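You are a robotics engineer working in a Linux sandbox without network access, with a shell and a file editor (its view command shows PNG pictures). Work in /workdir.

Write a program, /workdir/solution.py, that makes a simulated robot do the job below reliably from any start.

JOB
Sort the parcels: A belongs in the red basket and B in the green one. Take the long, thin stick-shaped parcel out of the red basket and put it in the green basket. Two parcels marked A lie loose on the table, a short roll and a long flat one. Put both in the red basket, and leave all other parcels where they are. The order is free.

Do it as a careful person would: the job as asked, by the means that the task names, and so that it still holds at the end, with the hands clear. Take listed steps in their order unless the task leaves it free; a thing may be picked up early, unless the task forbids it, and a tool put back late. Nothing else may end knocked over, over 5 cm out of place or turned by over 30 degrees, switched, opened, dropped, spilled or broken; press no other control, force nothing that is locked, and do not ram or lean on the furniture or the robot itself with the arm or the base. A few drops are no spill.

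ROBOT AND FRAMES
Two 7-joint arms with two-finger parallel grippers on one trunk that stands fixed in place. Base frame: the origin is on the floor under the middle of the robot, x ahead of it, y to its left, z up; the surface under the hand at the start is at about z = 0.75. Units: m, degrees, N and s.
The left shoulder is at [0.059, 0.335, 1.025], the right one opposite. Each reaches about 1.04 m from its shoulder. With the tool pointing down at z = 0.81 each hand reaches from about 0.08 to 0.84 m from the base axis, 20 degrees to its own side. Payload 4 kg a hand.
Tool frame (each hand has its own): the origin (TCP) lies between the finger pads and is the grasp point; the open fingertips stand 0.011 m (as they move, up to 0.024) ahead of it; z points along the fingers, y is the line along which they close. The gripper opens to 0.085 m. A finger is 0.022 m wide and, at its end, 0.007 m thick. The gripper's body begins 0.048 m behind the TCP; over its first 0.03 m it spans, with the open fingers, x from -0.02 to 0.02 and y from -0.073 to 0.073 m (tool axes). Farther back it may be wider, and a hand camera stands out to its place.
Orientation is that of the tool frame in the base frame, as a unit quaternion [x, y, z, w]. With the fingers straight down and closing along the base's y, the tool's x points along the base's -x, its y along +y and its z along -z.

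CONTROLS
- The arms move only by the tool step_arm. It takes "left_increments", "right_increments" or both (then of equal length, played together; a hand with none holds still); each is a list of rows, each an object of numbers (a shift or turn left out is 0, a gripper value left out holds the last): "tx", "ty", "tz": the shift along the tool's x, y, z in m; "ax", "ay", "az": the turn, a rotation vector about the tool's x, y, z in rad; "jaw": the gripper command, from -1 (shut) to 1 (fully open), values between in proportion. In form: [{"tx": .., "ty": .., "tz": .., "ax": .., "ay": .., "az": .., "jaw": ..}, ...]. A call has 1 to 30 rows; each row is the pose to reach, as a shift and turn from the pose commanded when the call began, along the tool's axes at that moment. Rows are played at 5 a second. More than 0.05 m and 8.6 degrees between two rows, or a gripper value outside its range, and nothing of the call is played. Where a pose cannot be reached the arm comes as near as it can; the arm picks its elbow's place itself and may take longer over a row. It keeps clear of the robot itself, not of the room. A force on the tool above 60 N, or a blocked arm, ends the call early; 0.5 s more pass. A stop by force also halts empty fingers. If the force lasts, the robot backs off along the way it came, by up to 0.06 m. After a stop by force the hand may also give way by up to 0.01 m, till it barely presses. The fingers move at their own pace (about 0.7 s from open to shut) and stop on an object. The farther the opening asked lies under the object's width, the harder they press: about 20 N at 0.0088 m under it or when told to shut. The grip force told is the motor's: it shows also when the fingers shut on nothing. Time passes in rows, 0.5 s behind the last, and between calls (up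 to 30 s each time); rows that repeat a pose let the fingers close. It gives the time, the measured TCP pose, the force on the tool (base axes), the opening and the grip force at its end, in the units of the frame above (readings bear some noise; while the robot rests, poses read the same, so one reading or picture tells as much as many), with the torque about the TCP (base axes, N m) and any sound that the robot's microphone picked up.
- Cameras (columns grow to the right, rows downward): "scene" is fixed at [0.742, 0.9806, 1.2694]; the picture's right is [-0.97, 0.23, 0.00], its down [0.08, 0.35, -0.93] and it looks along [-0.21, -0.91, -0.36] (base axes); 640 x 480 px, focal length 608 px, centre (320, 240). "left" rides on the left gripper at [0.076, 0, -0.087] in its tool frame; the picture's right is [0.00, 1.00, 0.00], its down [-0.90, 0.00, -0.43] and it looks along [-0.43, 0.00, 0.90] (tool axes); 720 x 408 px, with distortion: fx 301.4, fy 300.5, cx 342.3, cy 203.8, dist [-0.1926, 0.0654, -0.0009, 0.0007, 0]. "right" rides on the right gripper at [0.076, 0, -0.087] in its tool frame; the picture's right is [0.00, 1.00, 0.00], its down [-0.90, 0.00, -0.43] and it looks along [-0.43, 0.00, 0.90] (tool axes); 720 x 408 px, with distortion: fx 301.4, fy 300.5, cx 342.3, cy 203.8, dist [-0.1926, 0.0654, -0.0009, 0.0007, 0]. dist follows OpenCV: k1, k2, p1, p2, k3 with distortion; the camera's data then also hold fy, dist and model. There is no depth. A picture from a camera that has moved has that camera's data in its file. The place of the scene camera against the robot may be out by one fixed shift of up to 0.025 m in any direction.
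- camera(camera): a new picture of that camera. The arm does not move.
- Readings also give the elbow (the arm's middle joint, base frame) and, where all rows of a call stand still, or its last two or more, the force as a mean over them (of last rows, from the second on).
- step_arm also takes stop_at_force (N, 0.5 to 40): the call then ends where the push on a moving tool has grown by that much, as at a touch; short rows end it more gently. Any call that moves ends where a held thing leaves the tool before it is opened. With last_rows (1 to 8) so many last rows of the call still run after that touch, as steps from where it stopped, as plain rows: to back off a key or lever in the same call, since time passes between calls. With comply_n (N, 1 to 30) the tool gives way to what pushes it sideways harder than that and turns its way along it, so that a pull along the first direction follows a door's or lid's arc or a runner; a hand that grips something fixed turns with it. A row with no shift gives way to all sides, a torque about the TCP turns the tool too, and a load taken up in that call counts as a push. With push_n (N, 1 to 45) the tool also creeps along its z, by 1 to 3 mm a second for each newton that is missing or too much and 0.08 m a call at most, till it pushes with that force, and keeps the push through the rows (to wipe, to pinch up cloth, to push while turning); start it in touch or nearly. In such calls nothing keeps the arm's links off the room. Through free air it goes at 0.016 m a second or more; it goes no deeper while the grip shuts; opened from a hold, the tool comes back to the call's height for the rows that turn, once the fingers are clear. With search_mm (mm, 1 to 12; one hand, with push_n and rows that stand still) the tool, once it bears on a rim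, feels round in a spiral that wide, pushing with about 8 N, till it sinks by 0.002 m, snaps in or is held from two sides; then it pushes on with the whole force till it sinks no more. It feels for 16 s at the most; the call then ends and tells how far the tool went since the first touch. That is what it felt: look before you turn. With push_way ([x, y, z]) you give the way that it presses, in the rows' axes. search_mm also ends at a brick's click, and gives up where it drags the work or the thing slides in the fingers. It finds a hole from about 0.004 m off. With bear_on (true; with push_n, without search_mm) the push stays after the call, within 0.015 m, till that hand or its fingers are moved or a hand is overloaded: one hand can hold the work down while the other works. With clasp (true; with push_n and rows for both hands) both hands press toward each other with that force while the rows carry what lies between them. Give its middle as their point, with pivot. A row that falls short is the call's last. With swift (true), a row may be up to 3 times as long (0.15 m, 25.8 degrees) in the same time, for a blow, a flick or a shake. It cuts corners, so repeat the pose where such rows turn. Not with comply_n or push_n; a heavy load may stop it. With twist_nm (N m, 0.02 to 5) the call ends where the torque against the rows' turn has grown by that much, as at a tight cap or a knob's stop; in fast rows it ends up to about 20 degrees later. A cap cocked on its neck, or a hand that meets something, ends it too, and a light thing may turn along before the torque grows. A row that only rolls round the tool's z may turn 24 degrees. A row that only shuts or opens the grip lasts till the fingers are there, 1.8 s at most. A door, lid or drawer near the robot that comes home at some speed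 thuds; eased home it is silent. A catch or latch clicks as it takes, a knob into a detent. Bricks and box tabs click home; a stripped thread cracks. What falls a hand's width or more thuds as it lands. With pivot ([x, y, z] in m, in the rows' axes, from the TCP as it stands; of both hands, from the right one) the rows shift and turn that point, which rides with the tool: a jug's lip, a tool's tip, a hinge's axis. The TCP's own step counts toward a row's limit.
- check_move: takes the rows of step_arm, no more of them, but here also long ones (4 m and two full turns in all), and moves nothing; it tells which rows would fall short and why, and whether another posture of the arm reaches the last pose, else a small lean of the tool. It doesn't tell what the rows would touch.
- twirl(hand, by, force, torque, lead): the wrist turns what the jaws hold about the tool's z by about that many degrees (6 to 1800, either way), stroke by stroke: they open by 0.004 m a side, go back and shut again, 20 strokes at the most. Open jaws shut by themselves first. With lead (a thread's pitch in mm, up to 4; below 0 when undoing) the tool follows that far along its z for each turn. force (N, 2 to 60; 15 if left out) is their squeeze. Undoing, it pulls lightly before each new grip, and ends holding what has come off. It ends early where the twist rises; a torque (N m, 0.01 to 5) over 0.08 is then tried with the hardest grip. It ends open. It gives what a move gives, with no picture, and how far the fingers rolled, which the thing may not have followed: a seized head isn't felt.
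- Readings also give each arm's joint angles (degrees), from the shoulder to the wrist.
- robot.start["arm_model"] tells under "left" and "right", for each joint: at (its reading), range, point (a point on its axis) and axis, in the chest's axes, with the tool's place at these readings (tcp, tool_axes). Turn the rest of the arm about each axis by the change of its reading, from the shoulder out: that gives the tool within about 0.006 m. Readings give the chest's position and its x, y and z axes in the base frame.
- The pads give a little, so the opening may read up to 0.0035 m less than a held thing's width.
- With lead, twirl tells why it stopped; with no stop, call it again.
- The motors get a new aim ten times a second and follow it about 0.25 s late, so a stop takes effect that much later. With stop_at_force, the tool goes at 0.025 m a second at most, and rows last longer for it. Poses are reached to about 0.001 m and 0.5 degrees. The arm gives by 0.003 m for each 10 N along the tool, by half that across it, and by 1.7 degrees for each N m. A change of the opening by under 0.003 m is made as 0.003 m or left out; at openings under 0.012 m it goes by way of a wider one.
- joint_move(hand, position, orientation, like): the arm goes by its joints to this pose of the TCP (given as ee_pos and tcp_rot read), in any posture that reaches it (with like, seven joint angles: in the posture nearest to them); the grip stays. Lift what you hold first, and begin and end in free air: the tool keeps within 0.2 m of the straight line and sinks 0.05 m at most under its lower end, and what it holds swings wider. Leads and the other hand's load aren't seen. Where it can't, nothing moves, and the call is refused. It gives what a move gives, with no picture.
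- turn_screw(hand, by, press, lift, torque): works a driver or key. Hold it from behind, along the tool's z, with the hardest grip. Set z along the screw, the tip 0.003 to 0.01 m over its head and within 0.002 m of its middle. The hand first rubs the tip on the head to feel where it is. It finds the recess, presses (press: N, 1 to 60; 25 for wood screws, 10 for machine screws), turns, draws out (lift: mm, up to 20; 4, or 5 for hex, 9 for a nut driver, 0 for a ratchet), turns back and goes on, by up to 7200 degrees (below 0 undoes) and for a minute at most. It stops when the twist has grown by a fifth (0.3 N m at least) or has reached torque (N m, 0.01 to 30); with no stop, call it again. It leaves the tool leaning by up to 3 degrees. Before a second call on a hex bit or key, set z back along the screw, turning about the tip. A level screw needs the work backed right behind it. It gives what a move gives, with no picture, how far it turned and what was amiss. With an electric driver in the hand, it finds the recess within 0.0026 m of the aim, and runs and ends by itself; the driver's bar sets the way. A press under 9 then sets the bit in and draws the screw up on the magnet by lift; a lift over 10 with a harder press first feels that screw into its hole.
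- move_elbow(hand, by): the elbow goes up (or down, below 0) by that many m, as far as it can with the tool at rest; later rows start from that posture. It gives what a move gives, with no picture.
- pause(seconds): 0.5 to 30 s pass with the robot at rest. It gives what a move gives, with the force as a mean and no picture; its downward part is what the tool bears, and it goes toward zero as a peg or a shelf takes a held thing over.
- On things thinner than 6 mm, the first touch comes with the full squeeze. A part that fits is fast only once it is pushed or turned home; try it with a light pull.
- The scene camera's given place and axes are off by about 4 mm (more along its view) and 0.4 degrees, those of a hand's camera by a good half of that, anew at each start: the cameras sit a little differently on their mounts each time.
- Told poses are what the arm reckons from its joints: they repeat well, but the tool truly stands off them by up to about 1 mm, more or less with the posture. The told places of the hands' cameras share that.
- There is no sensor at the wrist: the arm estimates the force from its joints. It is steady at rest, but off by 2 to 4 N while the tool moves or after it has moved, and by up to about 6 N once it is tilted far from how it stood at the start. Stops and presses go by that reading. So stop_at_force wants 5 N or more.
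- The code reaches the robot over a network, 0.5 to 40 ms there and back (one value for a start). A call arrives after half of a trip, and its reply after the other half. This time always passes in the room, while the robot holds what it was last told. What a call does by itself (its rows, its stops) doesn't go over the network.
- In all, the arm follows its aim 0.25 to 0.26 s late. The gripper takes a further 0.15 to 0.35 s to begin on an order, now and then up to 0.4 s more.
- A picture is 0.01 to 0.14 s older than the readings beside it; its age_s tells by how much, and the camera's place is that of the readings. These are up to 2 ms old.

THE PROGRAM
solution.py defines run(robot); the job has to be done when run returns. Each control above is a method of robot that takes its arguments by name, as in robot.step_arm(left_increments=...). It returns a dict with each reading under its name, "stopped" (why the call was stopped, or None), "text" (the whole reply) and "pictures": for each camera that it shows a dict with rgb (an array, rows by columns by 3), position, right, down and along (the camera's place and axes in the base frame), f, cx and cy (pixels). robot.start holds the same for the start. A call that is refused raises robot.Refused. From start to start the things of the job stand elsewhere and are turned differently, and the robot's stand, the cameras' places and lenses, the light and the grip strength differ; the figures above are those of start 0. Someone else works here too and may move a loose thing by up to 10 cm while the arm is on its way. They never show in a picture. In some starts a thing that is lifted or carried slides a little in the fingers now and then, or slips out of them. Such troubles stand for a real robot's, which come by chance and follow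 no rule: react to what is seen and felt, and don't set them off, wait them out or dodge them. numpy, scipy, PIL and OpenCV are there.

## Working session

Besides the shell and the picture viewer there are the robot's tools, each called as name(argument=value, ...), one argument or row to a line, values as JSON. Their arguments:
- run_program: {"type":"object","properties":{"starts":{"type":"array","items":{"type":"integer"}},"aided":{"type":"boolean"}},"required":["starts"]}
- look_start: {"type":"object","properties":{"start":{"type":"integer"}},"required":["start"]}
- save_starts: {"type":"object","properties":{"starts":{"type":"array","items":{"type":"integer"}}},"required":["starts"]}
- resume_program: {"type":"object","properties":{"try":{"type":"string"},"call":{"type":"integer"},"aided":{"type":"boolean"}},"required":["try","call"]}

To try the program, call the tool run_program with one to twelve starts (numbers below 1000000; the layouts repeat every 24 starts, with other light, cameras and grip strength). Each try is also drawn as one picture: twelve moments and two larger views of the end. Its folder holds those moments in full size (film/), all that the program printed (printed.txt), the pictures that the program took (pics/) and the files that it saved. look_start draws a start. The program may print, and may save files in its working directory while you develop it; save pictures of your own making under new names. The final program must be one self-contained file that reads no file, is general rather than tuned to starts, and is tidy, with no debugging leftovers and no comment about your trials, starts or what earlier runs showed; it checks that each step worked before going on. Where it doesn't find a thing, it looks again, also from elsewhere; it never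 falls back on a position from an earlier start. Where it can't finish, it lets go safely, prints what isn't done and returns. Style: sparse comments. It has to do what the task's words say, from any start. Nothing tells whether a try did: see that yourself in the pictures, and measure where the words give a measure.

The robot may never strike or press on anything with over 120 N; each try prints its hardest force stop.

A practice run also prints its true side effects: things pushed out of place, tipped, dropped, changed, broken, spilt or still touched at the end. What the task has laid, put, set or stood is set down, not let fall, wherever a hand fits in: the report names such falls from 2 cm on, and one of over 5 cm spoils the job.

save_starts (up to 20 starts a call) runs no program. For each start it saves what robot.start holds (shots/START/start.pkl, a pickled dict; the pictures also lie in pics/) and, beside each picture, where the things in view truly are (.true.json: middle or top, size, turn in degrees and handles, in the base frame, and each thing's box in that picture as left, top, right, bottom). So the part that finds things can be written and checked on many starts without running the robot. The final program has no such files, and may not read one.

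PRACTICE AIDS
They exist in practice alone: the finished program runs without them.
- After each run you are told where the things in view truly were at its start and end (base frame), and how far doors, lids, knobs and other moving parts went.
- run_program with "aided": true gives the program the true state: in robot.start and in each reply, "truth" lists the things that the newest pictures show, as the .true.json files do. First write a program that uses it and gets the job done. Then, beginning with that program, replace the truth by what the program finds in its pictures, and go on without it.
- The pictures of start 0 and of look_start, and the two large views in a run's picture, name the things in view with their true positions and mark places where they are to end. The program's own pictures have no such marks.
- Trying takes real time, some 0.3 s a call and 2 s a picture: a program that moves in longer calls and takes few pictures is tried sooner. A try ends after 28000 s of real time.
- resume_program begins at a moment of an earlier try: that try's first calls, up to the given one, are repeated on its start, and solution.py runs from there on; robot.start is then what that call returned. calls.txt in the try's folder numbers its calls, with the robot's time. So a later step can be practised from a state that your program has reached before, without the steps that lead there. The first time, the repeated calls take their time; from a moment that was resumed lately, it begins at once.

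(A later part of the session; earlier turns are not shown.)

```bash
cd /workdir/dev && sed -n 480,930p main.py
```

```text
        layer = np.clip(((points[..., 2] - TABLE) / LAYER).astype(int), 0, LAYERS)
        return self.layers[(layer, *cell_of(points))].astype(float)

    def gap(self, frames, points, lifts=((0, 0, 0),)):
        """The least distance of a body in each of these poses, over all the lifts."""
        if frames.size * len(points) > 1e6:
            return np.concatenate([self.gap(half, points, lifts) for half in np.array_split(frames, 2)])
        placed = apply(frames, points)
        return np.min([self.distance(placed + lift).min(-1) for lift in lifts], 0)


def way_out(way=Z):
    return np.vstack([np.outer([0, 0.025, 0.05, 0.075, 0.1], way), 0.1 * way + 0.03 * Z])


def crowding(gap, roomy=0.016):
    return 3 * toward_limit(-gap, -roomy, -0.0015)


def strain_with_lift(hand, frames):
    return strain(hand, frames) + strain(hand, at_height(frames, TRAVEL))


def cheapest(costs, surcharge, bound=np.inf, batch=150):
    """Minimise costs + surcharge(indices), working out the surcharge only where it can matter."""
    best, order = None, np.argsort(costs)
    for start in range(0, len(order), batch):
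        chosen = order[start:start + batch]
        chosen = chosen[costs[chosen] < bound]
        if not len(chosen):
            break
        totals = costs[chosen] + surcharge(chosen)
        if totals.min() < bound:
            bound, best = totals.min(), chosen[totals.argmin()]
    return bound, best


def reaching_down(axes, through, lowest, opening):
    """The tool pose whose axis runs through a point and whose fingertips end at height `lowest`."""
    corners = lattice([-0.011, 0.011], [-opening / 2 - 0.007, opening / 2 + 0.007], tip_reach(opening))
    depth = (lowest - through[2] - (corners @ axes[2]).min()) / axes[2, 2]
    return pose(through + depth * axes[:, 2], axes)


def grasp_options(name, parcel, obstacles, walled):
    """One-handed grips across the stick or the roll, in its own frame: the best for each hand and lean."""
    length, width, height = SIZE[name]
    offsets = np.linspace(-0.27, 0.27, 11) * length
    shapes = {opening: hand_points(opening) for opening in (0.042, 0.048, 0.056, 0.066)}
    best = {}
    for flip, pitch, roll, opening in itertools.product((0, 180), (-32, -22, -11, 0, 11, 20, 28, 35, 42),
                                                        (0, -7, 7, -13, 13), shapes):
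        axes = downward(flip * DEG, pitch * DEG, roll * DEG)
        closing = 0 if roll else tip_reach(width) - tip_reach(opening)
        middle = reaching_down(axes, np.zeros(3), 0.003 + closing - height / 2, opening)
        if middle[:3, 3] @ axes[:, 2] + tip_reach(width) < 0:
            continue
        frames = shifted(middle, np.outer(offsets, X))
        tools = parcel @ frames
        way = Z if walled else -tools[0, :3, 2]
        if way[2] < 0.6 or tools[0, 2, 2] > -0.6:
            continue
        past_rims = obstacles.gap(parcel, np.vstack([underside(name), -underside(name)]), way_out(way)[3:])
        gap = np.minimum(obstacles.gap(tools, shapes[opening], way_out(way)), min(past_rims, (opening - width) / 2))
        shared = crowding(gap) + (offsets / length / 0.2) ** 2 + (pitch / 38) ** 2 + (roll / 9) ** 2
        for hand in HANDS:
            costs = shared + strain(hand, tools) + strain(hand, at_height(shifted(tools, 0.1 * way), TRAVEL))
            kind, k = (name, hand, flip, pitch), costs.argmin()
            if costs[k] < (best[kind].cost if kind in best else np.inf):
                best[kind] = Grip(costs[k], hand, frames[k], opening, way, kind)
    return list(best.values())


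def poses_at(points, yaws):
    return np.concatenate([pose(points.reshape(-1, 3), spin(yaw * Z)) for yaw in yaws])


def basket_spots(name, basket, pile, obstacles):
    """Places in a basket where nothing stands higher than `pile` over its floor."""
    points = apply(at_height(basket, FLOOR + pile + SIZE[name][2] / 2),
                   lattice(spread(-0.14, 0.14, 0.008), spread(-0.104, 0.104, 0.008)))
    spots = poses_at(points, np.arange(0, 360, 10) * DEG)
    costs = crowding(obstacles.gap(spots, underside(name)) - 0.004, 0.022)
    return spots[np.isfinite(costs)], costs[np.isfinite(costs)]


def relay_spots(name, taker, bare, obstacles):
    """Places on the bare table from which the hand `taker` can take a parcel on."""
    points = lattice(spread(0.32, 0.74, 0.015), spread(-0.4, 0.4, 0.015), TABLE + SIZE[name][2] / 2)
    spots = poses_at(points[bare[cell_of(points)] > 0.03], np.arange(0, 360, 15) * DEG)
    ends = np.array([X, -X]) * SIZE[name][0] / 2
    costs = (crowding(obstacles.gap(spots, underside(name), way_out()[::4]) - 0.008, 0.05)
             + toward_limit(-bare[cell_of(apply(spots, ends))].min(-1), -0.06, -0.014))
    spots, costs = spots[np.isfinite(costs)], costs[np.isfinite(costs)]
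    taking = [strain_with_lift(taker, spots @ pose(axes=downward(flip, 25 * DEG))) for flip in (0, np.pi)]
    costs = costs + np.min(taking, 0)
    return spots[np.isfinite(costs)], costs[np.isfinite(costs)]


def plan_carry(name, parcel, grips, spots, spot_costs, obstacles, bound=np.inf):
    """The cheapest pair of grip and spot under `bound`, as (cost, pair or None)."""
    shape, best = hand_points(SIZE[name][1] + 0.014), None
    spot_costs = (spot_costs + span(spots[:, :3, 3] - parcel[:3, 3])
                  + 0.15 * np.abs(wrap(bearing(spots[:, :3, 0]) - bearing(parcel[:3, 0]))))
    for grip in sorted(grips, key=lambda grip: grip.cost):
        if grip.cost >= bound or not len(spots):
            break
        tools = spots @ grip.frame
        bound, k = cheapest(grip.cost + spot_costs + strain_with_lift(grip.hand, tools),
                            lambda some: crowding(obstacles.gap(tools[some], shape, way_out()[:3]), 0.02), bound)
        if k is not None:
            best = (grip, spots[k])
    return bound, best


def clasp_grips(left_lean, right_lean):
    """A three-point hold on the flat parcel.

    The edges of both left fingers bear on its left end. The right hand is wide open and tipped, so
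    that its outer finger hooks the right end while the inner one just clears the top.
    """
    length, _, height = SIZE["flat"]
    opening = 0.044 - 0.1 * left_lean
    left = reaching_down(spin(-left_lean * X) @ downward(np.pi), (length / 2 + 0.011) * X, 0.0025 - height / 2, opening)
    axes = downward(-np.pi / 2, right_lean) @ spin(np.arcsin((height + 0.0015) / OPEN / np.cos(right_lean)) * X)
    tip = np.array([-length / 2, 0, 0.003 - height / 2 + 0.011 * np.sin(right_lean)])
    right = pose(tip - axes @ (0, OPEN / 2, tip_reach(OPEN)), axes)
    return {"left": Grip(0, "left", left, opening, Z, "clasp"), "right": Grip(0, "right", right, OPEN, Z, "clasp")}


def clasp_tools(parcel, grips, apart=0.0, up=0.0):
    return {hand: parcel @ shifted(grip.frame, SIDE[hand] * apart * X + up * Z) for hand, grip in grips.items()}


def clasp_strain(spots, grips):
    return sum(strain(hand, tools) + strain(hand, shifted(tools, np.outer(FLAT_TRAVEL - spots[:, 2, 3], Z)))
               for hand, tools in clasp_tools(spots, grips).items())


def clasp_crowding(spots, grips, obstacles, apart):
    return sum(crowding(obstacles.gap(tools, hand_points(grips[hand].opening), way_out()))
               for hand, tools in clasp_tools(spots, grips, apart).items()) / 2


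def plan_clasp(basket, obstacles):
    """The lowest berth in the basket to which both hands can bring the flat parcel, and their grips."""
    square = np.pi / 2 + wrap(bearing(basket[:3, 0]), np.pi / 2)
    points = apply(pose(basket[:3, 3], spin(square * Z)), lattice(spread(-0.04, 0.04, 0.005), spread(-0.08, 0.08, 0.004)))
    spots = poses_at(points, square + np.array([-20, -10, -3, 0, 3, 10, 20]) * DEG)
    spots = np.concatenate([at_height(spots, TABLE + SIZE["flat"][2] / 2 + rest) for rest in np.arange(0.0055, 0.09, LAYER)])
    costs = crowding(obstacles.gap(spots, underside("flat")) - 0.002, 0.014) + 130 * (spots[:, 2, 3] - TABLE)
    spots, costs = spots[np.isfinite(costs)], costs[np.isfinite(costs)]
    bound, best = np.inf, None
    for left_lean, right_lean in itertools.product((0, 4, 7), (12, 18, 24, 29, 34)) if len(spots) else ():
        grips = clasp_grips(left_lean * DEG, right_lean * DEG)
        bound, k = cheapest(costs + (left_lean / 7) ** 2 + (right_lean / 40) ** 2 + clasp_strain(spots, grips),
                            lambda some: clasp_crowding(spots[some], grips, obstacles, 0.003), bound)
        if k is not None:
            best = (grips, spots[k])
    if best is None:
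        raise Setback("no room in the basket that both hands can reach")
    return best


def staging_costs(spots, grips, obstacles, inset):
    """How well the flat parcel can be clasped and lifted at these places on the table."""
    return (clasp_strain(spots, grips) + clasp_crowding(spots, grips, obstacles, 0.012)
            + crowding(obstacles.gap(spots, underside("flat"), way_out()) - 0.008, 0.03)
            + toward_limit(-inset[cell_of(spots[:, :3, 3])], -0.11, -0.05))


def slide_routes(parcel, goal):
    """Ways to slide a parcel to the goal: aside, round on the spot, and on."""
    turn = wrap(bearing(goal[:3, 0]) - bearing(parcel[:3, 0]), np.pi)
    detours = lattice(spread(-0.09, 0.09, 0.015), spread(-0.15, 0.15, 0.05)).reshape(-1, 3)
    for via, angle in itertools.product([goal[:3, 3], *(parcel[:3, 3] + detours)], (turn, turn - np.copysign(np.pi, turn))):
        turned = [pose(via, spin(part * angle * Z) @ parcel[:3, :3]) for part in np.linspace(0, 1, 9)]
        route = np.array([*pose(np.linspace(parcel[:3, 3], via, 4)[:-1], parcel[:3, :3]), *turned,
                          *pose(np.linspace(via, goal[:3, 3], 9)[1:], turned[-1][:3, :3])])
        yield 3 * span(np.diff(route[:, :3, 3], axis=0)).sum() + 0.3 * abs(angle), route, route[[3, 11, -1]]


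def pressing_grips(parcel, contacts, leans, opening, obstacles):
    """The best ways to press the fingertips on a parcel at one of the contacts, given in its own frame."""
    frames, costs, kinds = [], [], []
    for facing, pitch, roll in leans:
        axes = downward(facing * DEG, pitch * DEG, roll * DEG)
        frames.append(pose(contacts - axes @ (-0.009 * np.sign(pitch), 0.006 * np.sign(roll), tip_reach(opening)), axes))
        costs.append((pitch / 30) ** 2 + (roll / 30) ** 2 + span(contacts / (0.05, 0.025, 1)) ** 2)
        kinds += [(*contact, pitch) for contact in contacts]
    frames, costs, shape, grips = np.concatenate(frames), np.concatenate(costs), hand_points(opening), []
    for hand in HANDS:
        strains = strain_with_lift(hand, parcel @ frames)
        reached = np.flatnonzero(np.isfinite(strains))
        tools = parcel @ frames[reached]
        upright = obstacles.gap(tools, shape, way_out())
        axial = np.min([obstacles.gap(tools, shape - back * Z, [up * Z]) for back, _, up in way_out(X)], 0)
        ways = np.where((np.minimum(axial, 0.02) > upright)[:, None], -tools[:, :3, 2], Z)
        totals = costs[reached] + crowding(np.maximum(upright, axial), 0.02) / 2
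        grips += [Grip(totals[k], hand, frames[reached[k]], opening, ways[k], (hand, *kinds[reached[k]]))
                  for k in np.argsort(totals + strains[reached])[:80] if np.isfinite(totals[k])]
    return grips


def drag_routes(name, parcel, obstacles):
    """Straight drags of the stick or the roll, rated by how well it can be gripped at their ends."""
    shifts = np.array([length * spin(heading * DEG * Z) @ X
                       for heading in range(0, 360, 15) for length in (0.025, 0.04, 0.06, 0.09, 0.13)])
    ends, shape = shifted(parcel, shifts), hand_points(0.05)
    costs = np.full(len(ends), 9.0)
    for flip, pitch, offset in itertools.product((0, 180), (-22, 0, 20, 35), (-0.25, 0, 0.25)):
        tools = ends @ reaching_down(downward(flip * DEG, pitch * DEG), offset * SIZE[name][0] * X, -0.006, 0.05)
        costs = np.minimum(costs, crowding(obstacles.gap(tools, shape, way_out()), 0.025) + (pitch / 38) ** 2
                           + np.min([strain_with_lift(hand, tools) for hand in HANDS], 0) + (offset / 0.2) ** 2)
    costs += 20 * np.maximum(ends[:, 0, 3] - 0.62, 0) + 10 * span(shifts)
    courses = [shifted(parcel, np.outer(np.linspace(0, 1, 7), shift)) for shift in shifts]
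    return [(cost, course, course[-1:]) for cost, course in zip(costs, courses)]


def plan_slide(name, routes, grips, obstacles, inset):
    """The cheapest pair of grip and stations for sliding a parcel, or None."""
    outline, rated, bound, best = underside(name) + 0.006 * Z, [], np.inf, None
    shapes = {opening: hand_points(opening) for opening in {grip.opening for grip in grips}}
    for cost, route, stations in routes:
        gaps, insets = obstacles.distance(apply(route, outline)), inset[cell_of(route[:, :3, 3])]
        # Where a parcel starts near something it may stay as near, but not come much nearer.
        cost += crowding((gaps + np.maximum(0.012 - gaps[0], 0)).min(), 0.025)
        cost += toward_limit(-insets.min() - max(0.0, 0.045 - insets[0]), -0.08, -0.04)
        rated.append((cost + toward_limit(-insets[3:].min(), -0.09, -0.04), route, stations))
    for (cost, route, stations), grip in itertools.product(sorted(rated, key=lambda entry: entry[0]), grips):
        if cost + grip.cost >= bound:
            continue
        tools, shape = route @ grip.frame, shapes[grip.opening]
        facing = wrap(bearing(tools[:, :3, 0]) - bearing(tools[:, :3, 3] - SHOULDER[grip.hand]))
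        total = cost + grip.cost + strain_with_lift(grip.hand, tools).max()
        if total >= bound or np.abs(np.diff(facing)).max() > np.pi:
            continue
        leaving = way_out(route[-1, :3, :3] @ route[0, :3, :3].T @ grip.way)
        total += crowding(min(obstacles.gap(tools, shape).min(), obstacles.gap(tools[-1], shape, leaving)), 0.02)
        if total < bound:
            bound, best = total, (grip, stations)
    return best


def viewpoint(hand, spot, height):
    """Cost and tool pose for looking at a spot from about `height` above it."""
    yaw, options = bearing(spot - SHOULDER[hand]), []
    spot = SHOULDER[hand] + np.clip(span(spot - SHOULDER[hand]), 0.28, 0.86) * spin(yaw * Z) @ X
    for pitch, back in itertools.product((0, 10, 18, 26, 34, 42, 50), (0.0, 0.05, 0.1, 0.15)):
        axes = downward(yaw, pitch * DEG)
        camera = np.array([*spot[:2], TABLE + height]) - back * spin(yaw * Z) @ X
        tool = pose(camera - axes @ CAMERA, axes)
        off_centre = np.arctan2(back, height) / DEG - (pitch - 21)
        around = shifted(tool, SCAN_STEPS @ spin(yaw * Z).T)
        options.append((strain(hand, around).max() + (off_centre / 15) ** 2 + (back / 0.1) ** 2, tool))
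    return min(options, key=lambda option: option[0])


# Motion

class Arms:
    def __init__(self, robot):
        self.robot, self.state = robot, robot.start

    def tool(self, hand):
        return pose(self.state[f"{hand}_ee_pos"], Rotation.from_quat(self.state[f"{hand}_tcp_rot"]).as_matrix())

    def opening(self, hand):
        return min(self.state[f"{hand}_width"], OPEN)

    def force(self, hand):
        return np.array(self.state[f"{hand}_force"])

    def picture(self, hand):
        picture = self.robot.camera(camera=hand)["pictures"][hand]
        return dict(picture, **{key: np.asarray(picture[key], float) for key in ("position", "right", "down", "along")})

    def move(self, goals, jaws=None, step=0.04, turn=8, hold=1, **options):
        """Move in straight lines, turning the way that avoids the wrists' stops. Gives why it stopped, or None."""
        origins, courses, count = {hand: self.tool(hand) for hand in goals}, {}, 1
        for hand, goal in goals.items():
            ends = []
            for frame in (origins[hand], goal):
                (lean, yaw), ahead = lean_and_yaw(frame[:3, :3]), bearing(frame[:3, 3] - SHOULDER[hand])
                ends.append(np.r_[frame[:3, 3], lean, ahead + wrap(yaw - ahead)])
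            change = ends[1] - ends[0]
            courses[hand] = (ends[0], change)
            count = max(count, np.linalg.norm(change[:3]) / step, (np.linalg.norm(change[3:6]) + abs(change[6])) / DEG / turn)
        count = int(np.ceil(count))
        parts = np.minimum(np.arange(1, count + hold + 1) / count, 1)
        for first in range(0, len(parts), 30):
            increments = {}
            for hand, (start, change) in courses.items():
                jaw = {"jaw": float(np.clip(2 * jaws[hand] / OPEN - 1, -1, 1))} if jaws else {}
                frames = [pose(v[:3], spin(v[3:6]) @ downward(v[6])) for v in start + np.outer(parts[first:first + 30], change)]
                rows = [np.r_[row[:3, 3], Rotation.from_matrix(row[:3, :3]).as_rotvec()].tolist()
                        for row in np.linalg.inv(origins[hand]) @ frames]
                increments[f"{hand}_increments"] = [dict(zip(("tx", "ty", "tz", "ax", "ay", "az"), row), **jaw) for row in rows]
                origins[hand] = frames[-1]
            self.state = self.robot.step_arm(**increments, **options)
            if self.state["stopped"] or self.miss(origins) > 0.02:
                return self.state["stopped"] or "the arm fell short"
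        return None

    def miss(self, goals):
        """How far the hands are from their goals, a turn counting as its arc at 0.1 m."""
        probes = np.vstack([np.zeros(3), 0.1 * X, 0.1 * Y])
        return max(np.linalg.norm(apply(self.tool(hand), probes) - apply(goal, probes), axis=1).max()
                   for hand, goal in goals.items())

    def go(self, goals, jaws=None, **options):
        stopped = self.move(goals, jaws, **options)
        if not stopped and self.miss(goals) > 0.005:
            stopped = self.move(goals, jaws, **options)
        if stopped or self.miss(goals) > 0.008:
            raise Setback(stopped or "the arm fell short")

    def feel(self, goals, force=7):
        """Move slowly toward the goals until something is touched twice at the same place."""
        touched = None
        for _ in range(4):
            if not self.move(goals, step=0.005, stop_at_force=force) or self.miss(goals) < 0.002:
                break
            if touched and self.miss(touched) < 0.002:
                break
            touched = {hand: self.tool(hand) for hand in goals}

    def set_jaws(self, jaws):
        self.move({hand: self.tool(hand) for hand in jaws}, jaws, hold=5)

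    def rise(self, hands, way=Z, **options):
        low = [hand for hand in hands if self.tool(hand)[2, 3] < TRAVEL - 0.005]
        if low and way[2] < 0.99:
            self.go({hand: shifted(self.tool(hand), 0.1 * way) for hand in low}, hold=0, **options)
        if low:
            self.go({hand: at_height(self.tool(hand), TRAVEL) for hand in low}, **options)

    def straighten(self, hand, goal):
        """Go to a pose by the joints, into the posture with the elbow up."""
        target = {"hand": hand, "position": goal[:3, 3].tolist(),
                  "orientation": Rotation.from_matrix(goal[:3, :3]).as_quat().tolist()}
        for options in ({"like": posture(hand, goal)[0].tolist()}, {}):
            try:
                self.state = self.robot.joint_move(**target, **options)
                return
            except self.robot.Refused:
                continue

    def keep_posture(self, hand):
        tool = self.tool(hand)
        drift = np.abs(np.array(self.state[f"{hand}_joint angles"]) - posture(hand, tool)[0])
        if drift.max() > 45:
            self.go({hand: READY[hand]})
            self.straighten(hand, READY[hand])

    def park(self, hand):
        if self.miss({hand: PARKED[hand]}) > 0.02:
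            self.rise([hand])
            self.go({hand: PARKED[hand]}, {hand: OPEN})
            self.keep_posture(hand)
            if self.miss({hand: PARKED[hand]}) > 0.02:
                self.go({hand: PARKED[hand]})

    def travel(self, goals, jaws):
        """Bring empty hands to their goals above the baskets, with an idle arm out of the way."""
        for hand in set(HANDS) - set(goals):
            self.park(hand)
        self.rise(goals)
        self.go({hand: at_height(goal, max(goal[2, 3], TRAVEL)) for hand, goal in goals.items()}, jaws, hold=2)
        if any(abs(self.opening(hand) - jaws[hand]) > 0.004 for hand in goals):
            self.set_jaws(jaws)
        if self.miss(goals) > 0.005:
            self.go(goals, step=0.02, hold=2)


# The job

class Sorter:
    def __init__(self, robot):
        self.arms = Arms(robot)
        self.setbacks = (Setback, robot.Refused)
        self.tints, self.baskets, self.contents, self.residents, self.parcels, self.doubted = ({} for _ in range(6))
        self.mapped, self.astray = set(), set()
        self.failures = Counter()
        self.inset = self.bare = self.near_table = None

    # Looking

    def view(self, hand, load=None):
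        return View(self.arms.picture(hand), self.arms.tool(hand), self.arms.opening(hand), self.tints[hand], load)

    def look(self, spot, height):
        """Views of a spot from a few places, each taken when it is asked for."""
        options = {hand: viewpoint(hand, spot, height) for hand in HANDS}
        hand = min(HANDS, key=lambda hand: options[hand][0] + 6 * span(spot - SHOULDER[hand]))
        cost, tool = options[hand]
        if not np.isfinite(cost):
            raise Setback("no hand can look there")
        for step in SCAN_STEPS:
            self.arms.travel({hand: shifted(tool, spin(bearing(tool[:3, 0]) * Z) @ step)}, {hand: OPEN})
            yield self.view(hand)

    def overview(self, aside):
        """Pictures of the whole table from both hands."""
        shots = []
        for x, pitch in ((0.40, 20), (0.66, 34)):
            goals = {hand: pose([x, 0.29 * SIDE[hand] + aside, 1.12], downward(0, pitch * DEG)) for hand in HANDS}
            self.arms.travel(goals, dict.fromkeys(HANDS, OPEN))
            shots += [(hand, self.arms.picture(hand), self.arms.tool(hand)) for hand in HANDS]
        for hand in HANDS:
            self.tints[hand] = wood_tint([picture for taker, picture, _ in shots if taker == hand])
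        return [View(picture, tool, OPEN, self.tints[hand]) for hand, picture, tool in shots]

    def survey(self, aside):
        """Find the table's top and both baskets, and map what is in them."""
        for hand in HANDS * 2:
            if self.arms.miss({hand: READY[hand]}) > 0.02:
                self.arms.straighten(hand, READY[hand])
        views = self.overview(aside)
        wood = cv2.blur(np.nan_to_num(field(views, "wood")(GRID)), (7, 7)) > 0.4
        wood = cv2.morphologyEx(wood.astype(np.uint8), cv2.MORPH_OPEN, disc(11))
        count, labels, stats, _ = cv2.connectedComponentsWithStats(wood)
        wood &= stats[labels, cv2.CC_STAT_AREA] * CELL ** 2 > 0.03
        if not wood.any():
            raise Setback("the table is not in view")
        top = cv2.fillConvexPoly(np.zeros_like(wood), cv2.convexHull(cv2.findNonZero(wood)), 1) > 0
        self.inset, self.near_table = distance_to(~top), distance_to(top) < 0.07
        self.bare = np.minimum(self.inset - 0.02, distance_to(cv2.morphologyEx(wood, cv2.MORPH_CLOSE, disc(13)) == 0) + 0.02)
        for colour in ("green", "red"):
            self.place_basket(views, colour)
            self.scan(colour)
        for name in ("flat", "roll"):
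            self.spot(views, name)

    def place_basket(self, views, colour):
        middle = rough_basket(views, colour)
        if middle is None:
            raise Setback(f"the {colour} basket is not in view")
        self.baskets[colour] = pose(middle)

    def scan(self, colour, aside=0.0):
        """Measure a basket's pose and the heights of what lies in it."""
        self.mapped.discard(colour)
        for _ in range(3):
            expected = self.baskets[colour][:3, 3]
            views = list(self.look(expected + aside * Y, 0.37))
            basket = find_basket(views, colour, expected)
            if basket is None:
                self.place_basket(self.overview(0.0), colour)
                continue
            self.baskets[colour] = basket
```

```bash
cd /workdir/dev && sed -n 930,1400p main.py
```

```text
            self.baskets[colour] = basket
            if span(basket[:3, 3] - expected) < 0.04:
                heights = parcel_heights(views, basket[:3, 3], self.baskets) * (beyond_floor(basket, GRID) < WALL_FLARE)
                self.contents[colour] = (views, heights)
                self.residents[colour] = np.minimum(self.residents.get(colour, np.inf), cv2.dilate(heights, disc(7)))
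                self.mapped.add(colour)
                return
        raise Setback(f"the {colour} basket cannot be made out")

    def basket_at(self, point, margin=WALL_FLARE):
        return next((colour for colour, basket in self.baskets.items() if beyond_floor(basket, point) < margin), None)

    def outside_baskets(self):
        return np.all([beyond_floor(basket, GRID) > 0 for basket in self.baskets.values()], 0)

    def free_of(self, names):
        free = ANYWHERE.copy()
        for name in set(names) & set(self.parcels) - self.astray:
            free &= ~covers(self.parcels[name], name, GRID, 0.003)
        return free

    def find_on_table(self, views, name, near=None):
        """Score and pose of a parcel on the table, around `near` or else anywhere in view."""
        def search(allowed):
            middles = [view.picture["position"] + 0.04 * X if near is None else near for view in views]
            return best_of((*find_lying([view], name, pose([*middle[:2], TABLE + SIZE[name][2] / 2]),
                                        0.48 if near is None else 0.18, allowed), view) for view, middle in zip(views, middles))

        free = self.near_table & self.outside_baskets() & self.free_of([] if name == "flat" else set(HOME) - {name})
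        score, frame, view = search(free)
        if name == "roll":
            as_stick, stick = best_of(find_lying([view], "stick", frame, 0.05, free, 6 * DEG) for view in views)
            if as_stick > 0.7 * score:
                score, frame, view = search(free & ~covers(stick, "stick", GRID, 0.003))
        return score + (0.08 if name == "stick" else 0.17 * has_label(view, name, frame)), frame

    def spot(self, views, name):
        score, frame = self.find_on_table(views, name)
        if score > 0.5:
            self.parcels[name] = frame
        return score > 0.5

    def seek_around(self, name, near):
        """Look for a parcel that lies on the table, is propped up or is perched on a rim."""
        # Looking from the side away from a basket shows what its rim overhangs.
        aims = near + np.array([np.zeros(3)] + [0.05 * spin(k * np.pi / 4 * Z) @ X for k in range(8)])
        clear = np.min([np.minimum(beyond_floor(basket, aims), 0.12) for basket in self.baskets.values()], 0)
        views = []
        for view in self.look(aims[clear.argmax()], 0.32):
            views.append(view)
            score, frame = self.find_on_table(views, name, near)
            if score > 0.7:
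                break
        if score > 0.5 or name == "flat":
            return frame if score > 0.5 else None
        heights = parcel_heights(views, near, self.baskets) * (self.inset > 0) * self.free_of({"stick", "roll"} - {name})
        score, frame = find_ridge(views, heights * (self.outside_baskets() | (heights > 0.08)), name, near, 0.18)
        # Basket walls throw up false ridges, but these have no outline.
        by_wall = self.basket_at(frame[:3, 3], 0.09)
        if score > 0.35 and (not by_wall or find_lying(views, name, frame, 0.006, sway=3 * DEG)[0] > 0.2):
            return self.settled(name, frame)
        score, frame = find_lying(views, name, pose([*near[:2], RIM + 0.003 + SIZE[name][2] / 2]), 0.18)
        on_rim = self.basket_at(frame[:3, 3], 0.045) and not self.basket_at(frame[:3, 3], 0)
        return frame if score > 0.35 and on_rim else None

    def settled(self, name, frame):
        resting = (FLOOR if self.basket_at(frame[:3, 3]) else TABLE) + SIZE[name][2] / 2
        if frame[2, 3] < resting + 0.008 and abs(frame[2, 0]) * SIZE[name][0] < 0.015:
            return pose([*frame[:2, 3], resting], spin(bearing(frame[:3, 0]) * Z))
        return frame

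    def seek_in_basket(self, name, colour, aside=0.0):
        if colour not in self.mapped:
            self.scan(colour, aside)
        (views, heights), middle = self.contents[colour], self.baskets[colour][:3, 3]
        inside = beyond_floor(self.baskets[colour], GRID) < WALL_FLARE
        if name == "flat":
            score, frame = best_of(find_lying(views, name, pose([*middle[:2], z]), 0.12, inside)
                                   for z in np.arange(FLOOR + 0.015, RIM - 0.02, 0.018))
            return frame if score > 0.4 and has_label(views[0], name, frame) else None
        inside &= self.free_of(set(HOME) - {name})
        # What has lain in the basket at every scan can be the stick, but not the roll.
        new = heights > self.residents[colour] + 0.01
        for allowed, needed in [(inside, 0.5)] * (name == "stick") + [(inside & new, 0.35)]:
            score, frame = find_ridge(views, heights * allowed, name, middle, 0.19)
            if score > needed:
                return self.settled(name, frame)
        vacant = inside & (cv2.erode(self.residents[colour], disc(7)) == 0)
        score, frame = best_of(find_lying([view], name, pose([*middle[:2], FLOOR + SIZE[name][2] / 2]), 0.19, vacant)
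                               for view in views)
        return frame if score > 0.35 and self.basket_at(frame[:3, 3], 0) else None

    def hiding_places(self, name, near):
        """Spots beside the baskets' walls and by other parcels, the nearest first."""
        sides = np.array([X, Y, -X, -Y]) * np.r_[FLOOR_HALF + 0.05, 0]
        spots = [spot for basket in self.baskets.values() for spot in apply(basket, sides)]
        spots += [frame[:3, 3] for other, frame in self.parcels.items() if other != name]
        spots = [spot for spot in spots if self.inset[cell_of(spot)] > 0 and not self.basket_at(spot)]
        return sorted(spots, key=lambda spot: span(spot - near))

    def sightings(self, name):
        """Look where a parcel was last, then farther and farther afield."""
        near = self.parcels.get(name, self.baskets["red"])[:3, 3]
        colour = self.basket_at(near)
        if colour:
            yield self.seek_in_basket(name, colour)
        if not colour or name in self.astray:
            yield self.seek_around(name, near)
        for aside in (0.0, 0.1, -0.1):
            if self.spot(self.overview(aside), name):
                yield self.seek_around(name, self.parcels[name][:3, 3])
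            self.mapped.clear()
            for colour in ("red", "green"):
                yield self.seek_in_basket(name, colour, aside / 2)
            for spot in self.hiding_places(name, near) if not aside else ():
                yield self.seek_around(name, spot)

    def locate(self, name):
        frame = next((frame for frame in self.sightings(name) if frame is not None), None)
        if frame is None:
            self.parcels.pop(name, None)
        else:
            self.parcels[name] = frame
            self.astray.discard(name)
        return frame

    def doubt(self, name):
        """Break off because a parcel seems to have moved, unless a closer look has already refuted that."""
        before, self.doubted[name] = self.doubted.get(name), self.parcels[name]
        if before is None or mismatch(before, self.parcels[name], SIZE[name][0]) > 0.008:
            raise Setback("it has moved")

    def confirm(self, name, hands):
        """A last look before touching a parcel; gives its corrected pose."""
        expected, views = self.parcels[name], [self.view(hand) for hand in hands]
        score, frame = find_lying(views, name, expected, 0.012, sway=4 * DEG)
        if score < 0.25 or mismatch(expected, frame, SIZE[name][0]) > 0.012:
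            self.doubt(name)
        else:
            self.parcels[name] = frame
        return self.parcels[name]

    def confirm_basket(self, colour, hand, name, parcel):
        """Check from above, past the load, that a basket and its parcels are still where they were mapped."""
        corners = np.array(list(itertools.product((-1, 1), repeat=3))) * (SIZE[name] / 2 + (0.015, 0.003, 0.006))
        view, basket = self.view(hand, local(self.arms.tool(hand), apply(parcel, corners))), self.baskets[colour]
        if not matches_map(view, colour, basket, self.contents[colour][1] * ~covers(self.parcels[name], name, GRID, 0.01)):
            self.failures["moved"] += 1
            if self.failures["moved"] < 3:
                raise Setback(f"the {colour} basket or something in it has moved")

    def obstacles(self, without):
        heights = np.max([heights for _, heights in self.contents.values()], 0)
        heights[covers(self.parcels[without], without, GRID, 0.005)] = 0
        heights = cv2.morphologyEx(heights, cv2.MORPH_OPEN, disc(5))
        # Stereo rounds off the parcels' edges.
        heights = cv2.dilate(heights, disc(11)) * (heights > 0)
        for name, frame in self.parcels.items():
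            if name != without and not self.basket_at(frame[:3, 3]):
                heights[covers(frame, name, GRID, 0.002)] = frame[2, 3] + SIZE[name][2] / 2 - TABLE + 0.003
        return Obstacles(self.baskets.values(), heights)

    # Handling

    def holding(self, hand):
        return 0.012 < self.arms.opening(hand) < 0.039

    def pick(self, name, grip):
        arms, hand = self.arms, grip.hand
        arms.travel({hand: shifted(self.parcels[name] @ grip.frame, 0.09 * grip.way)}, {hand: grip.opening})
        goal = self.confirm(name, [hand]) @ grip.frame
        arms.feel({hand: shifted(goal, 0.035 * grip.way)})
        arms.feel({hand: goal})
        if arms.miss({hand: goal}) < 0.007:
            arms.set_jaws({hand: 0.0})
            if self.holding(hand):
                return
            arms.set_jaws({hand: grip.opening})
        self.astray.add(name)
        arms.rise([hand], grip.way, step=0.02)
        raise Setback("the fingers did not get hold of it")

    def set_down(self, hand, goal, way=Z, tolerance=np.inf):
        """Lower the load until it rests and let go, unless it is held up farther off than `tolerance`."""
        arms = self.arms
        arms.feel({hand: shifted(goal, -0.002 * way)}, force=6)
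        if not self.holding(hand):
            raise Setback("it slipped from the fingers")
        if arms.miss({hand: goal}) > tolerance:
            raise Setback("something is in the way below it")
        arms.set_jaws({hand: arms.opening(hand) + 0.016})
        arms.rise([hand], way, step=0.02)

    def carry(self, name, grip, spot):
        arms, hand = self.arms, grip.hand
        self.failures[grip.kind] += 1
        self.pick(name, grip)
        origin, goal = arms.tool(hand), spot @ grip.frame
        colour = self.basket_at(spot[:3, 3])
        self.mapped -= {self.basket_at(origin[:3, 3])}
        try:
            arms.rise([hand], grip.way, step=0.015)
            arms.go({hand: at_height(goal, TRAVEL)}, step=0.025, turn=6, hold=2)
            if not self.holding(hand):
                raise Setback("it slipped from the fingers")
            if colour:
                self.confirm_basket(colour, hand, name, arms.tool(hand) @ np.linalg.inv(grip.frame))
            pile = max(spot[2, 3] - SIZE[name][2] / 2 - FLOOR, 0)
            self.set_down(hand, shifted(goal, -pile * Z), tolerance=pile + 0.025)
        except self.setbacks:
            if self.holding(hand):
                self.take_back(hand, origin, grip.way)
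            self.parcels[name] = arms.tool(hand) @ np.linalg.inv(grip.frame)
            self.astray.add(name)
            raise
        self.failures[grip.kind] -= 1
        self.parcels[name] = spot
        self.mapped -= {colour}

    def take_back(self, hand, origin, way):
        try:
            self.arms.rise([hand], step=0.015)
            self.arms.go({hand: at_height(shifted(origin, 0.1 * way), TRAVEL)}, step=0.025, turn=6)
            self.arms.feel({hand: shifted(origin, 0.1 * way)})
            self.set_down(hand, origin, way)
        except self.setbacks:
            if self.holding(hand):
                self.set_down(hand, at_height(self.arms.tool(hand), origin[2, 3]))

    def slide(self, name, grip, stations):
        """Press the fingertips on a parcel and slide it through the stations."""
        arms, hand = self.arms, grip.hand
        arms.travel({hand: shifted(self.parcels[name] @ grip.frame, 0.09 * grip.way)}, {hand: grip.opening})
        start = self.confirm(name, [hand]) @ grip.frame
        arms.feel({hand: shifted(start, 0.035 * grip.way)})
        arms.feel({hand: shifted(start, -0.005 * grip.way)}, force=6)
        try:
            if arms.miss({hand: start}) > 0.013:
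                raise Setback("the fingertips did not meet it as expected")
            if name == "flat" and shows_wood(self.view(hand), name, self.parcels[name]):
                self.doubt(name)
            self.mapped -= {self.basket_at(self.parcels[name][:3, 3])}
            press = {"push_n": SLIDE_FORCE[name], "push_way": (-start[2, :3]).tolist()}
            arms.move({hand: arms.tool(hand)}, hold=4, **press)
            for station in stations:
                # The parcel turns a little less than the fingertips do.
                lag = np.clip(wrap(bearing(station[:3, 0]) - bearing(self.parcels[name][:3, 0])), -2.5 * DEG, 2.5 * DEG)
                goal = at_height(station @ pose(axes=spin(lag * Z)) @ grip.frame, arms.tool(hand)[2, 3])
                far = mismatch(station, self.parcels[name], SIZE[name][0]) > 0.004
                if far and arms.move({hand: goal}, step=0.015, turn=4.5, **press):
                    break
                self.parcels[name] = station
            self.parcels[name] = arms.tool(hand) @ np.linalg.inv(grip.frame)
        finally:
            way = arms.tool(hand)[:3, :3] @ start[:3, :3].T @ grip.way
            # Pressed fingers count as holding, so leaving the parcel may end this move early.
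            arms.move({hand: shifted(arms.tool(hand), 0.1 * way)}, step=0.02)
            arms.rise([hand], step=0.025)

    def free_up(self, name, obstacles):
        """Drag the stick or the roll with shut fingertips from where the fingers cannot get round it."""
        parcel, (length, _, height) = self.parcels[name], SIZE[name]
        contacts = lattice(np.linspace(-1, 1, 7) * (length / 2 - 0.014), [0.0], height / 2)[:, 0]
        leans = itertools.product(range(0, 360, 15), (0, -8, 8, -17, 17, -28, 28, 40), (0, -8, 8, -17, 17, -28, 28, -38, 38))
        grips = self.wary(pressing_grips(parcel, contacts, leans, 0.0, obstacles))
        plan = plan_slide(name, drag_routes(name, parcel, obstacles), grips, obstacles, self.inset)
        if plan is None:
            raise Setback("no hand can get at it")
        self.failures[plan[0].kind] += 2
        self.astray.add(name)
        self.slide(name, *plan)

    def wary(self, grips):
        """Make the grips dearer that have failed before."""
        return [grip._replace(cost=grip.cost + 0.4 * self.failures[grip.kind]) for grip in grips]

    def advance_bar(self, name):
        """Take the stick or the roll to its basket, or else to where the nearer hand can take it on."""
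        parcel, basket, obstacles = self.parcels[name], self.baskets[HOME[name]], self.obstacles(name)
        walled, relays = self.basket_at(parcel[:3, 3]), self.failures[name, "relay"]
        grips = self.wary(grasp_options(name, parcel, obstacles, walled))
        taker = min(HANDS, key=lambda hand: span(basket[:3, 3] - SHOULDER[hand]))
        pile = 0.02 * np.clip(relays - 1, 0, 3)
        cost, direct = plan_carry(name, parcel, grips, *basket_spots(name, basket, pile, obstacles), obstacles)
        # Out of a crowded basket the easiest grip counts; on the table a further stop has to pay off.
        bound = cost - (0 if walled else 2.5) - 2 * relays
        _, relay = plan_carry(name, parcel, grips, *relay_spots(name, taker, self.bare, obstacles), obstacles, bound)
        if relay or direct:
            self.carry(name, *(relay or direct))
            self.failures[name, "relay"] += relay is not None
        else:
            self.free_up(name, obstacles)

    def squeeze(self):
        """The weaker of the two hands' pushes on what is between them, and their distance."""
        line = self.arms.tool("left")[:3, 3] - self.arms.tool("right")[:3, 3]
        distance = np.linalg.norm(line)
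        return min(SIDE[hand] * self.arms.force(hand) @ line / distance for hand in HANDS), distance

    def shift_clasped(self, goal, distance, step):
        """Carry the clasped parcel to a pose and check that it is still between the hands."""
        arms, change = self.arms, goal @ np.linalg.inv(self.parcels["flat"])
        before = np.mean([arms.tool(hand)[:3, 3] for hand in HANDS], 0)
        stopped = arms.move({hand: change @ arms.tool(hand) for hand in HANDS}, step=step, hold=3, clasp=True, push_n=CLASP_FORCE)
        after = np.mean([arms.tool(hand)[:3, 3] for hand in HANDS], 0)
        self.parcels["flat"] = shifted(goal, after - apply(change, before[None])[0])
        push, apart = self.squeeze()
        if stopped or push < 4 or abs(apart - distance) > 0.01:
            raise Setback(stopped or "it is not between the hands")

    def unclasp(self, lowest, distance):
        """Lower the clasped parcel until it rests, and part the hands until they are clear of it."""
        arms, parcel, apart = self.arms, self.parcels["flat"], self.squeeze()[1]
        if abs(apart - distance) < 0.01:
            drop = (lowest + SIZE["flat"][2] / 2 - parcel[2, 3]) * Z
            arms.move({hand: shifted(arms.tool(hand), drop) for hand in HANDS}, step=0.003, stop_at_force=7)
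        for _ in range(4):
            if self.squeeze()[1] < apart + 0.009:
                arms.move({hand: shifted(arms.tool(hand), 0.006 * SIDE[hand] * parcel[:3, 0]) for hand in HANDS}, step=0.001)
        arms.rise(HANDS, step=0.015)

    def carry_flat(self, grips, berth):
        arms = self.arms
        arms.travel(clasp_tools(self.parcels["flat"], grips, 0.012, 0.11), {hand: grips[hand].opening for hand in HANDS})
        origin = self.confirm("flat", HANDS)
        arms.feel(clasp_tools(origin, grips, 0.012, 0.035))
        arms.feel(clasp_tools(origin, grips, 0.012))
        if arms.miss(clasp_tools(origin, grips, 0.012)) > 0.005:
            raise Setback("the fingers did not get down beside it")
        if shows_wood(self.view("right"), "flat", origin):
            self.doubt("flat")
        arms.go(clasp_tools(origin, grips, 0.002), step=0.002)
        distance = np.linalg.norm(grips["left"].frame[:3, 3] - grips["right"].frame[:3, 3])
        try:
            arms.move({hand: arms.tool(hand) for hand in HANDS}, hold=6, clasp=True, push_n=CLASP_FORCE)
            self.parcels["flat"] = shifted(origin, np.mean(
                [arms.tool(hand)[:3, 3] - tool[:3, 3] for hand, tool in clasp_tools(origin, grips).items()], 0))
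            self.shift_clasped(shifted(origin, 0.012 * Z), distance, 0.004)
            self.shift_clasped(at_height(origin, FLAT_TRAVEL), distance, 0.012)
            self.shift_clasped(at_height(berth, FLAT_TRAVEL), distance, 0.014)
            self.confirm_basket("red", "right", "flat", self.parcels["flat"])
            self.shift_clasped(shifted(berth, 0.006 * Z), distance, 0.008)
        except self.setbacks:
            self.astray.add("flat")
            try:
                if abs(self.squeeze()[1] - distance) < 0.01:
                    for station in (at_height(self.parcels["flat"], FLAT_TRAVEL), at_height(origin, FLAT_TRAVEL),
                                    shifted(origin, 0.008 * Z)):
                        self.shift_clasped(station, distance, 0.012)
            finally:
                self.unclasp(TABLE, distance)
            raise
        self.unclasp(FLOOR, distance)
        self.mapped.discard("red")

    def advance_flat(self):
        """Clasp the flat parcel and lay it in the basket, or first slide it to where that can be done."""
        obstacles = self.obstacles("flat")
        grips, berth = plan_clasp(self.baskets["red"], obstacles)
        parcel = self.parcels["flat"] = aligned(self.parcels["flat"], berth)
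        points = lattice(spread(0.34, 0.62, 0.015), spread(-0.08, 0.34, 0.03), parcel[2, 3])
        spots = np.concatenate([[parcel], poses_at(points, [bearing(berth[:3, 0])])])
        costs = staging_costs(spots, grips, obstacles, self.inset) + 2 * span(spots[:, :3, 3] - berth[:3, 3])
        if parcel[:3, 0] @ berth[:3, 0] > np.cos(12 * DEG) and costs[0] < costs.min() + 0.8 + 0.5 * self.failures["slide"]:
            self.carry_flat(grips, berth)
            return
        costs = (costs + span(spots[:, :3, 3] - parcel[:3, 3]))[1:]
        pressing = pressing_grips(parcel, lattice([0.0], (0, -0.018, 0.018), SIZE["flat"][2] / 2)[0],
                                  itertools.product((-90, 90), (0, -15, 15, -28, 28, 40), [0]), OPEN, obstacles)
        for k in np.argsort(costs)[:40:8]:
            if np.isfinite(costs[k]):
                plan = plan_slide("flat", slide_routes(parcel, spots[k + 1]), pressing, obstacles, self.inset)
                if plan:
                    self.slide("flat", *plan)
                    self.failures["slide"] += 1
                    return
        raise Setback("it cannot be slid to where both hands reach it")

    def deliver(self, name):
        """Look and act in turn until the parcel is seen in its basket. Gives what went wrong, or None."""
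        trouble = "it did not stay in the basket"
        for attempts_left in range(ATTEMPTS, -1, -1):
            try:
                if HOME[name] not in self.mapped:
                    self.scan(HOME[name])
                parcel = self.locate(name)
                if parcel is None:
                    return "it was not found"
                if self.basket_at(parcel[:3, 3], 0) == HOME[name] and parcel[2, 3] < RIM - 0.02:
                    return None
                if attempts_left and name == "flat":
                    self.advance_flat()
                elif attempts_left:
                    self.advance_bar(name)
            except self.setbacks as setback:
                trouble = str(setback)
                self.mapped.clear()
                self.withdraw()
        return trouble

    def withdraw(self):
        for hand in sorted(HANDS, key=lambda hand: -self.arms.tool(hand)[2, 3]):
            try:
                self.arms.park(hand)
            except self.setbacks:
                if self.arms.tool(hand)[2, 3] > RIM:
                    self.arms.straighten(hand, READY[hand])


def run(robot):
    sorter = Sorter(robot)
    for aside in (0.0, 0.1, -0.1):
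        try:
            sorter.survey(aside)
            break
        except sorter.setbacks as setback:
            trouble = setback
            sorter.withdraw()
    else:
        print(f"Not done: no parcel was sorted, because {trouble}.")
        return
    troubles = {name: sorter.deliver(name) for name in ("stick", "roll", "flat")}
    troubles = {name: trouble and sorter.deliver(name) for name, trouble in troubles.items()}
    sorter.withdraw()
    for name, trouble in troubles.items():
        if trouble:
            print(f"Not done: the {name} parcel is not in the {HOME[name]} basket ({trouble}).")
    if not any(troubles.values()):
        print("All three parcels are in their baskets.")
```

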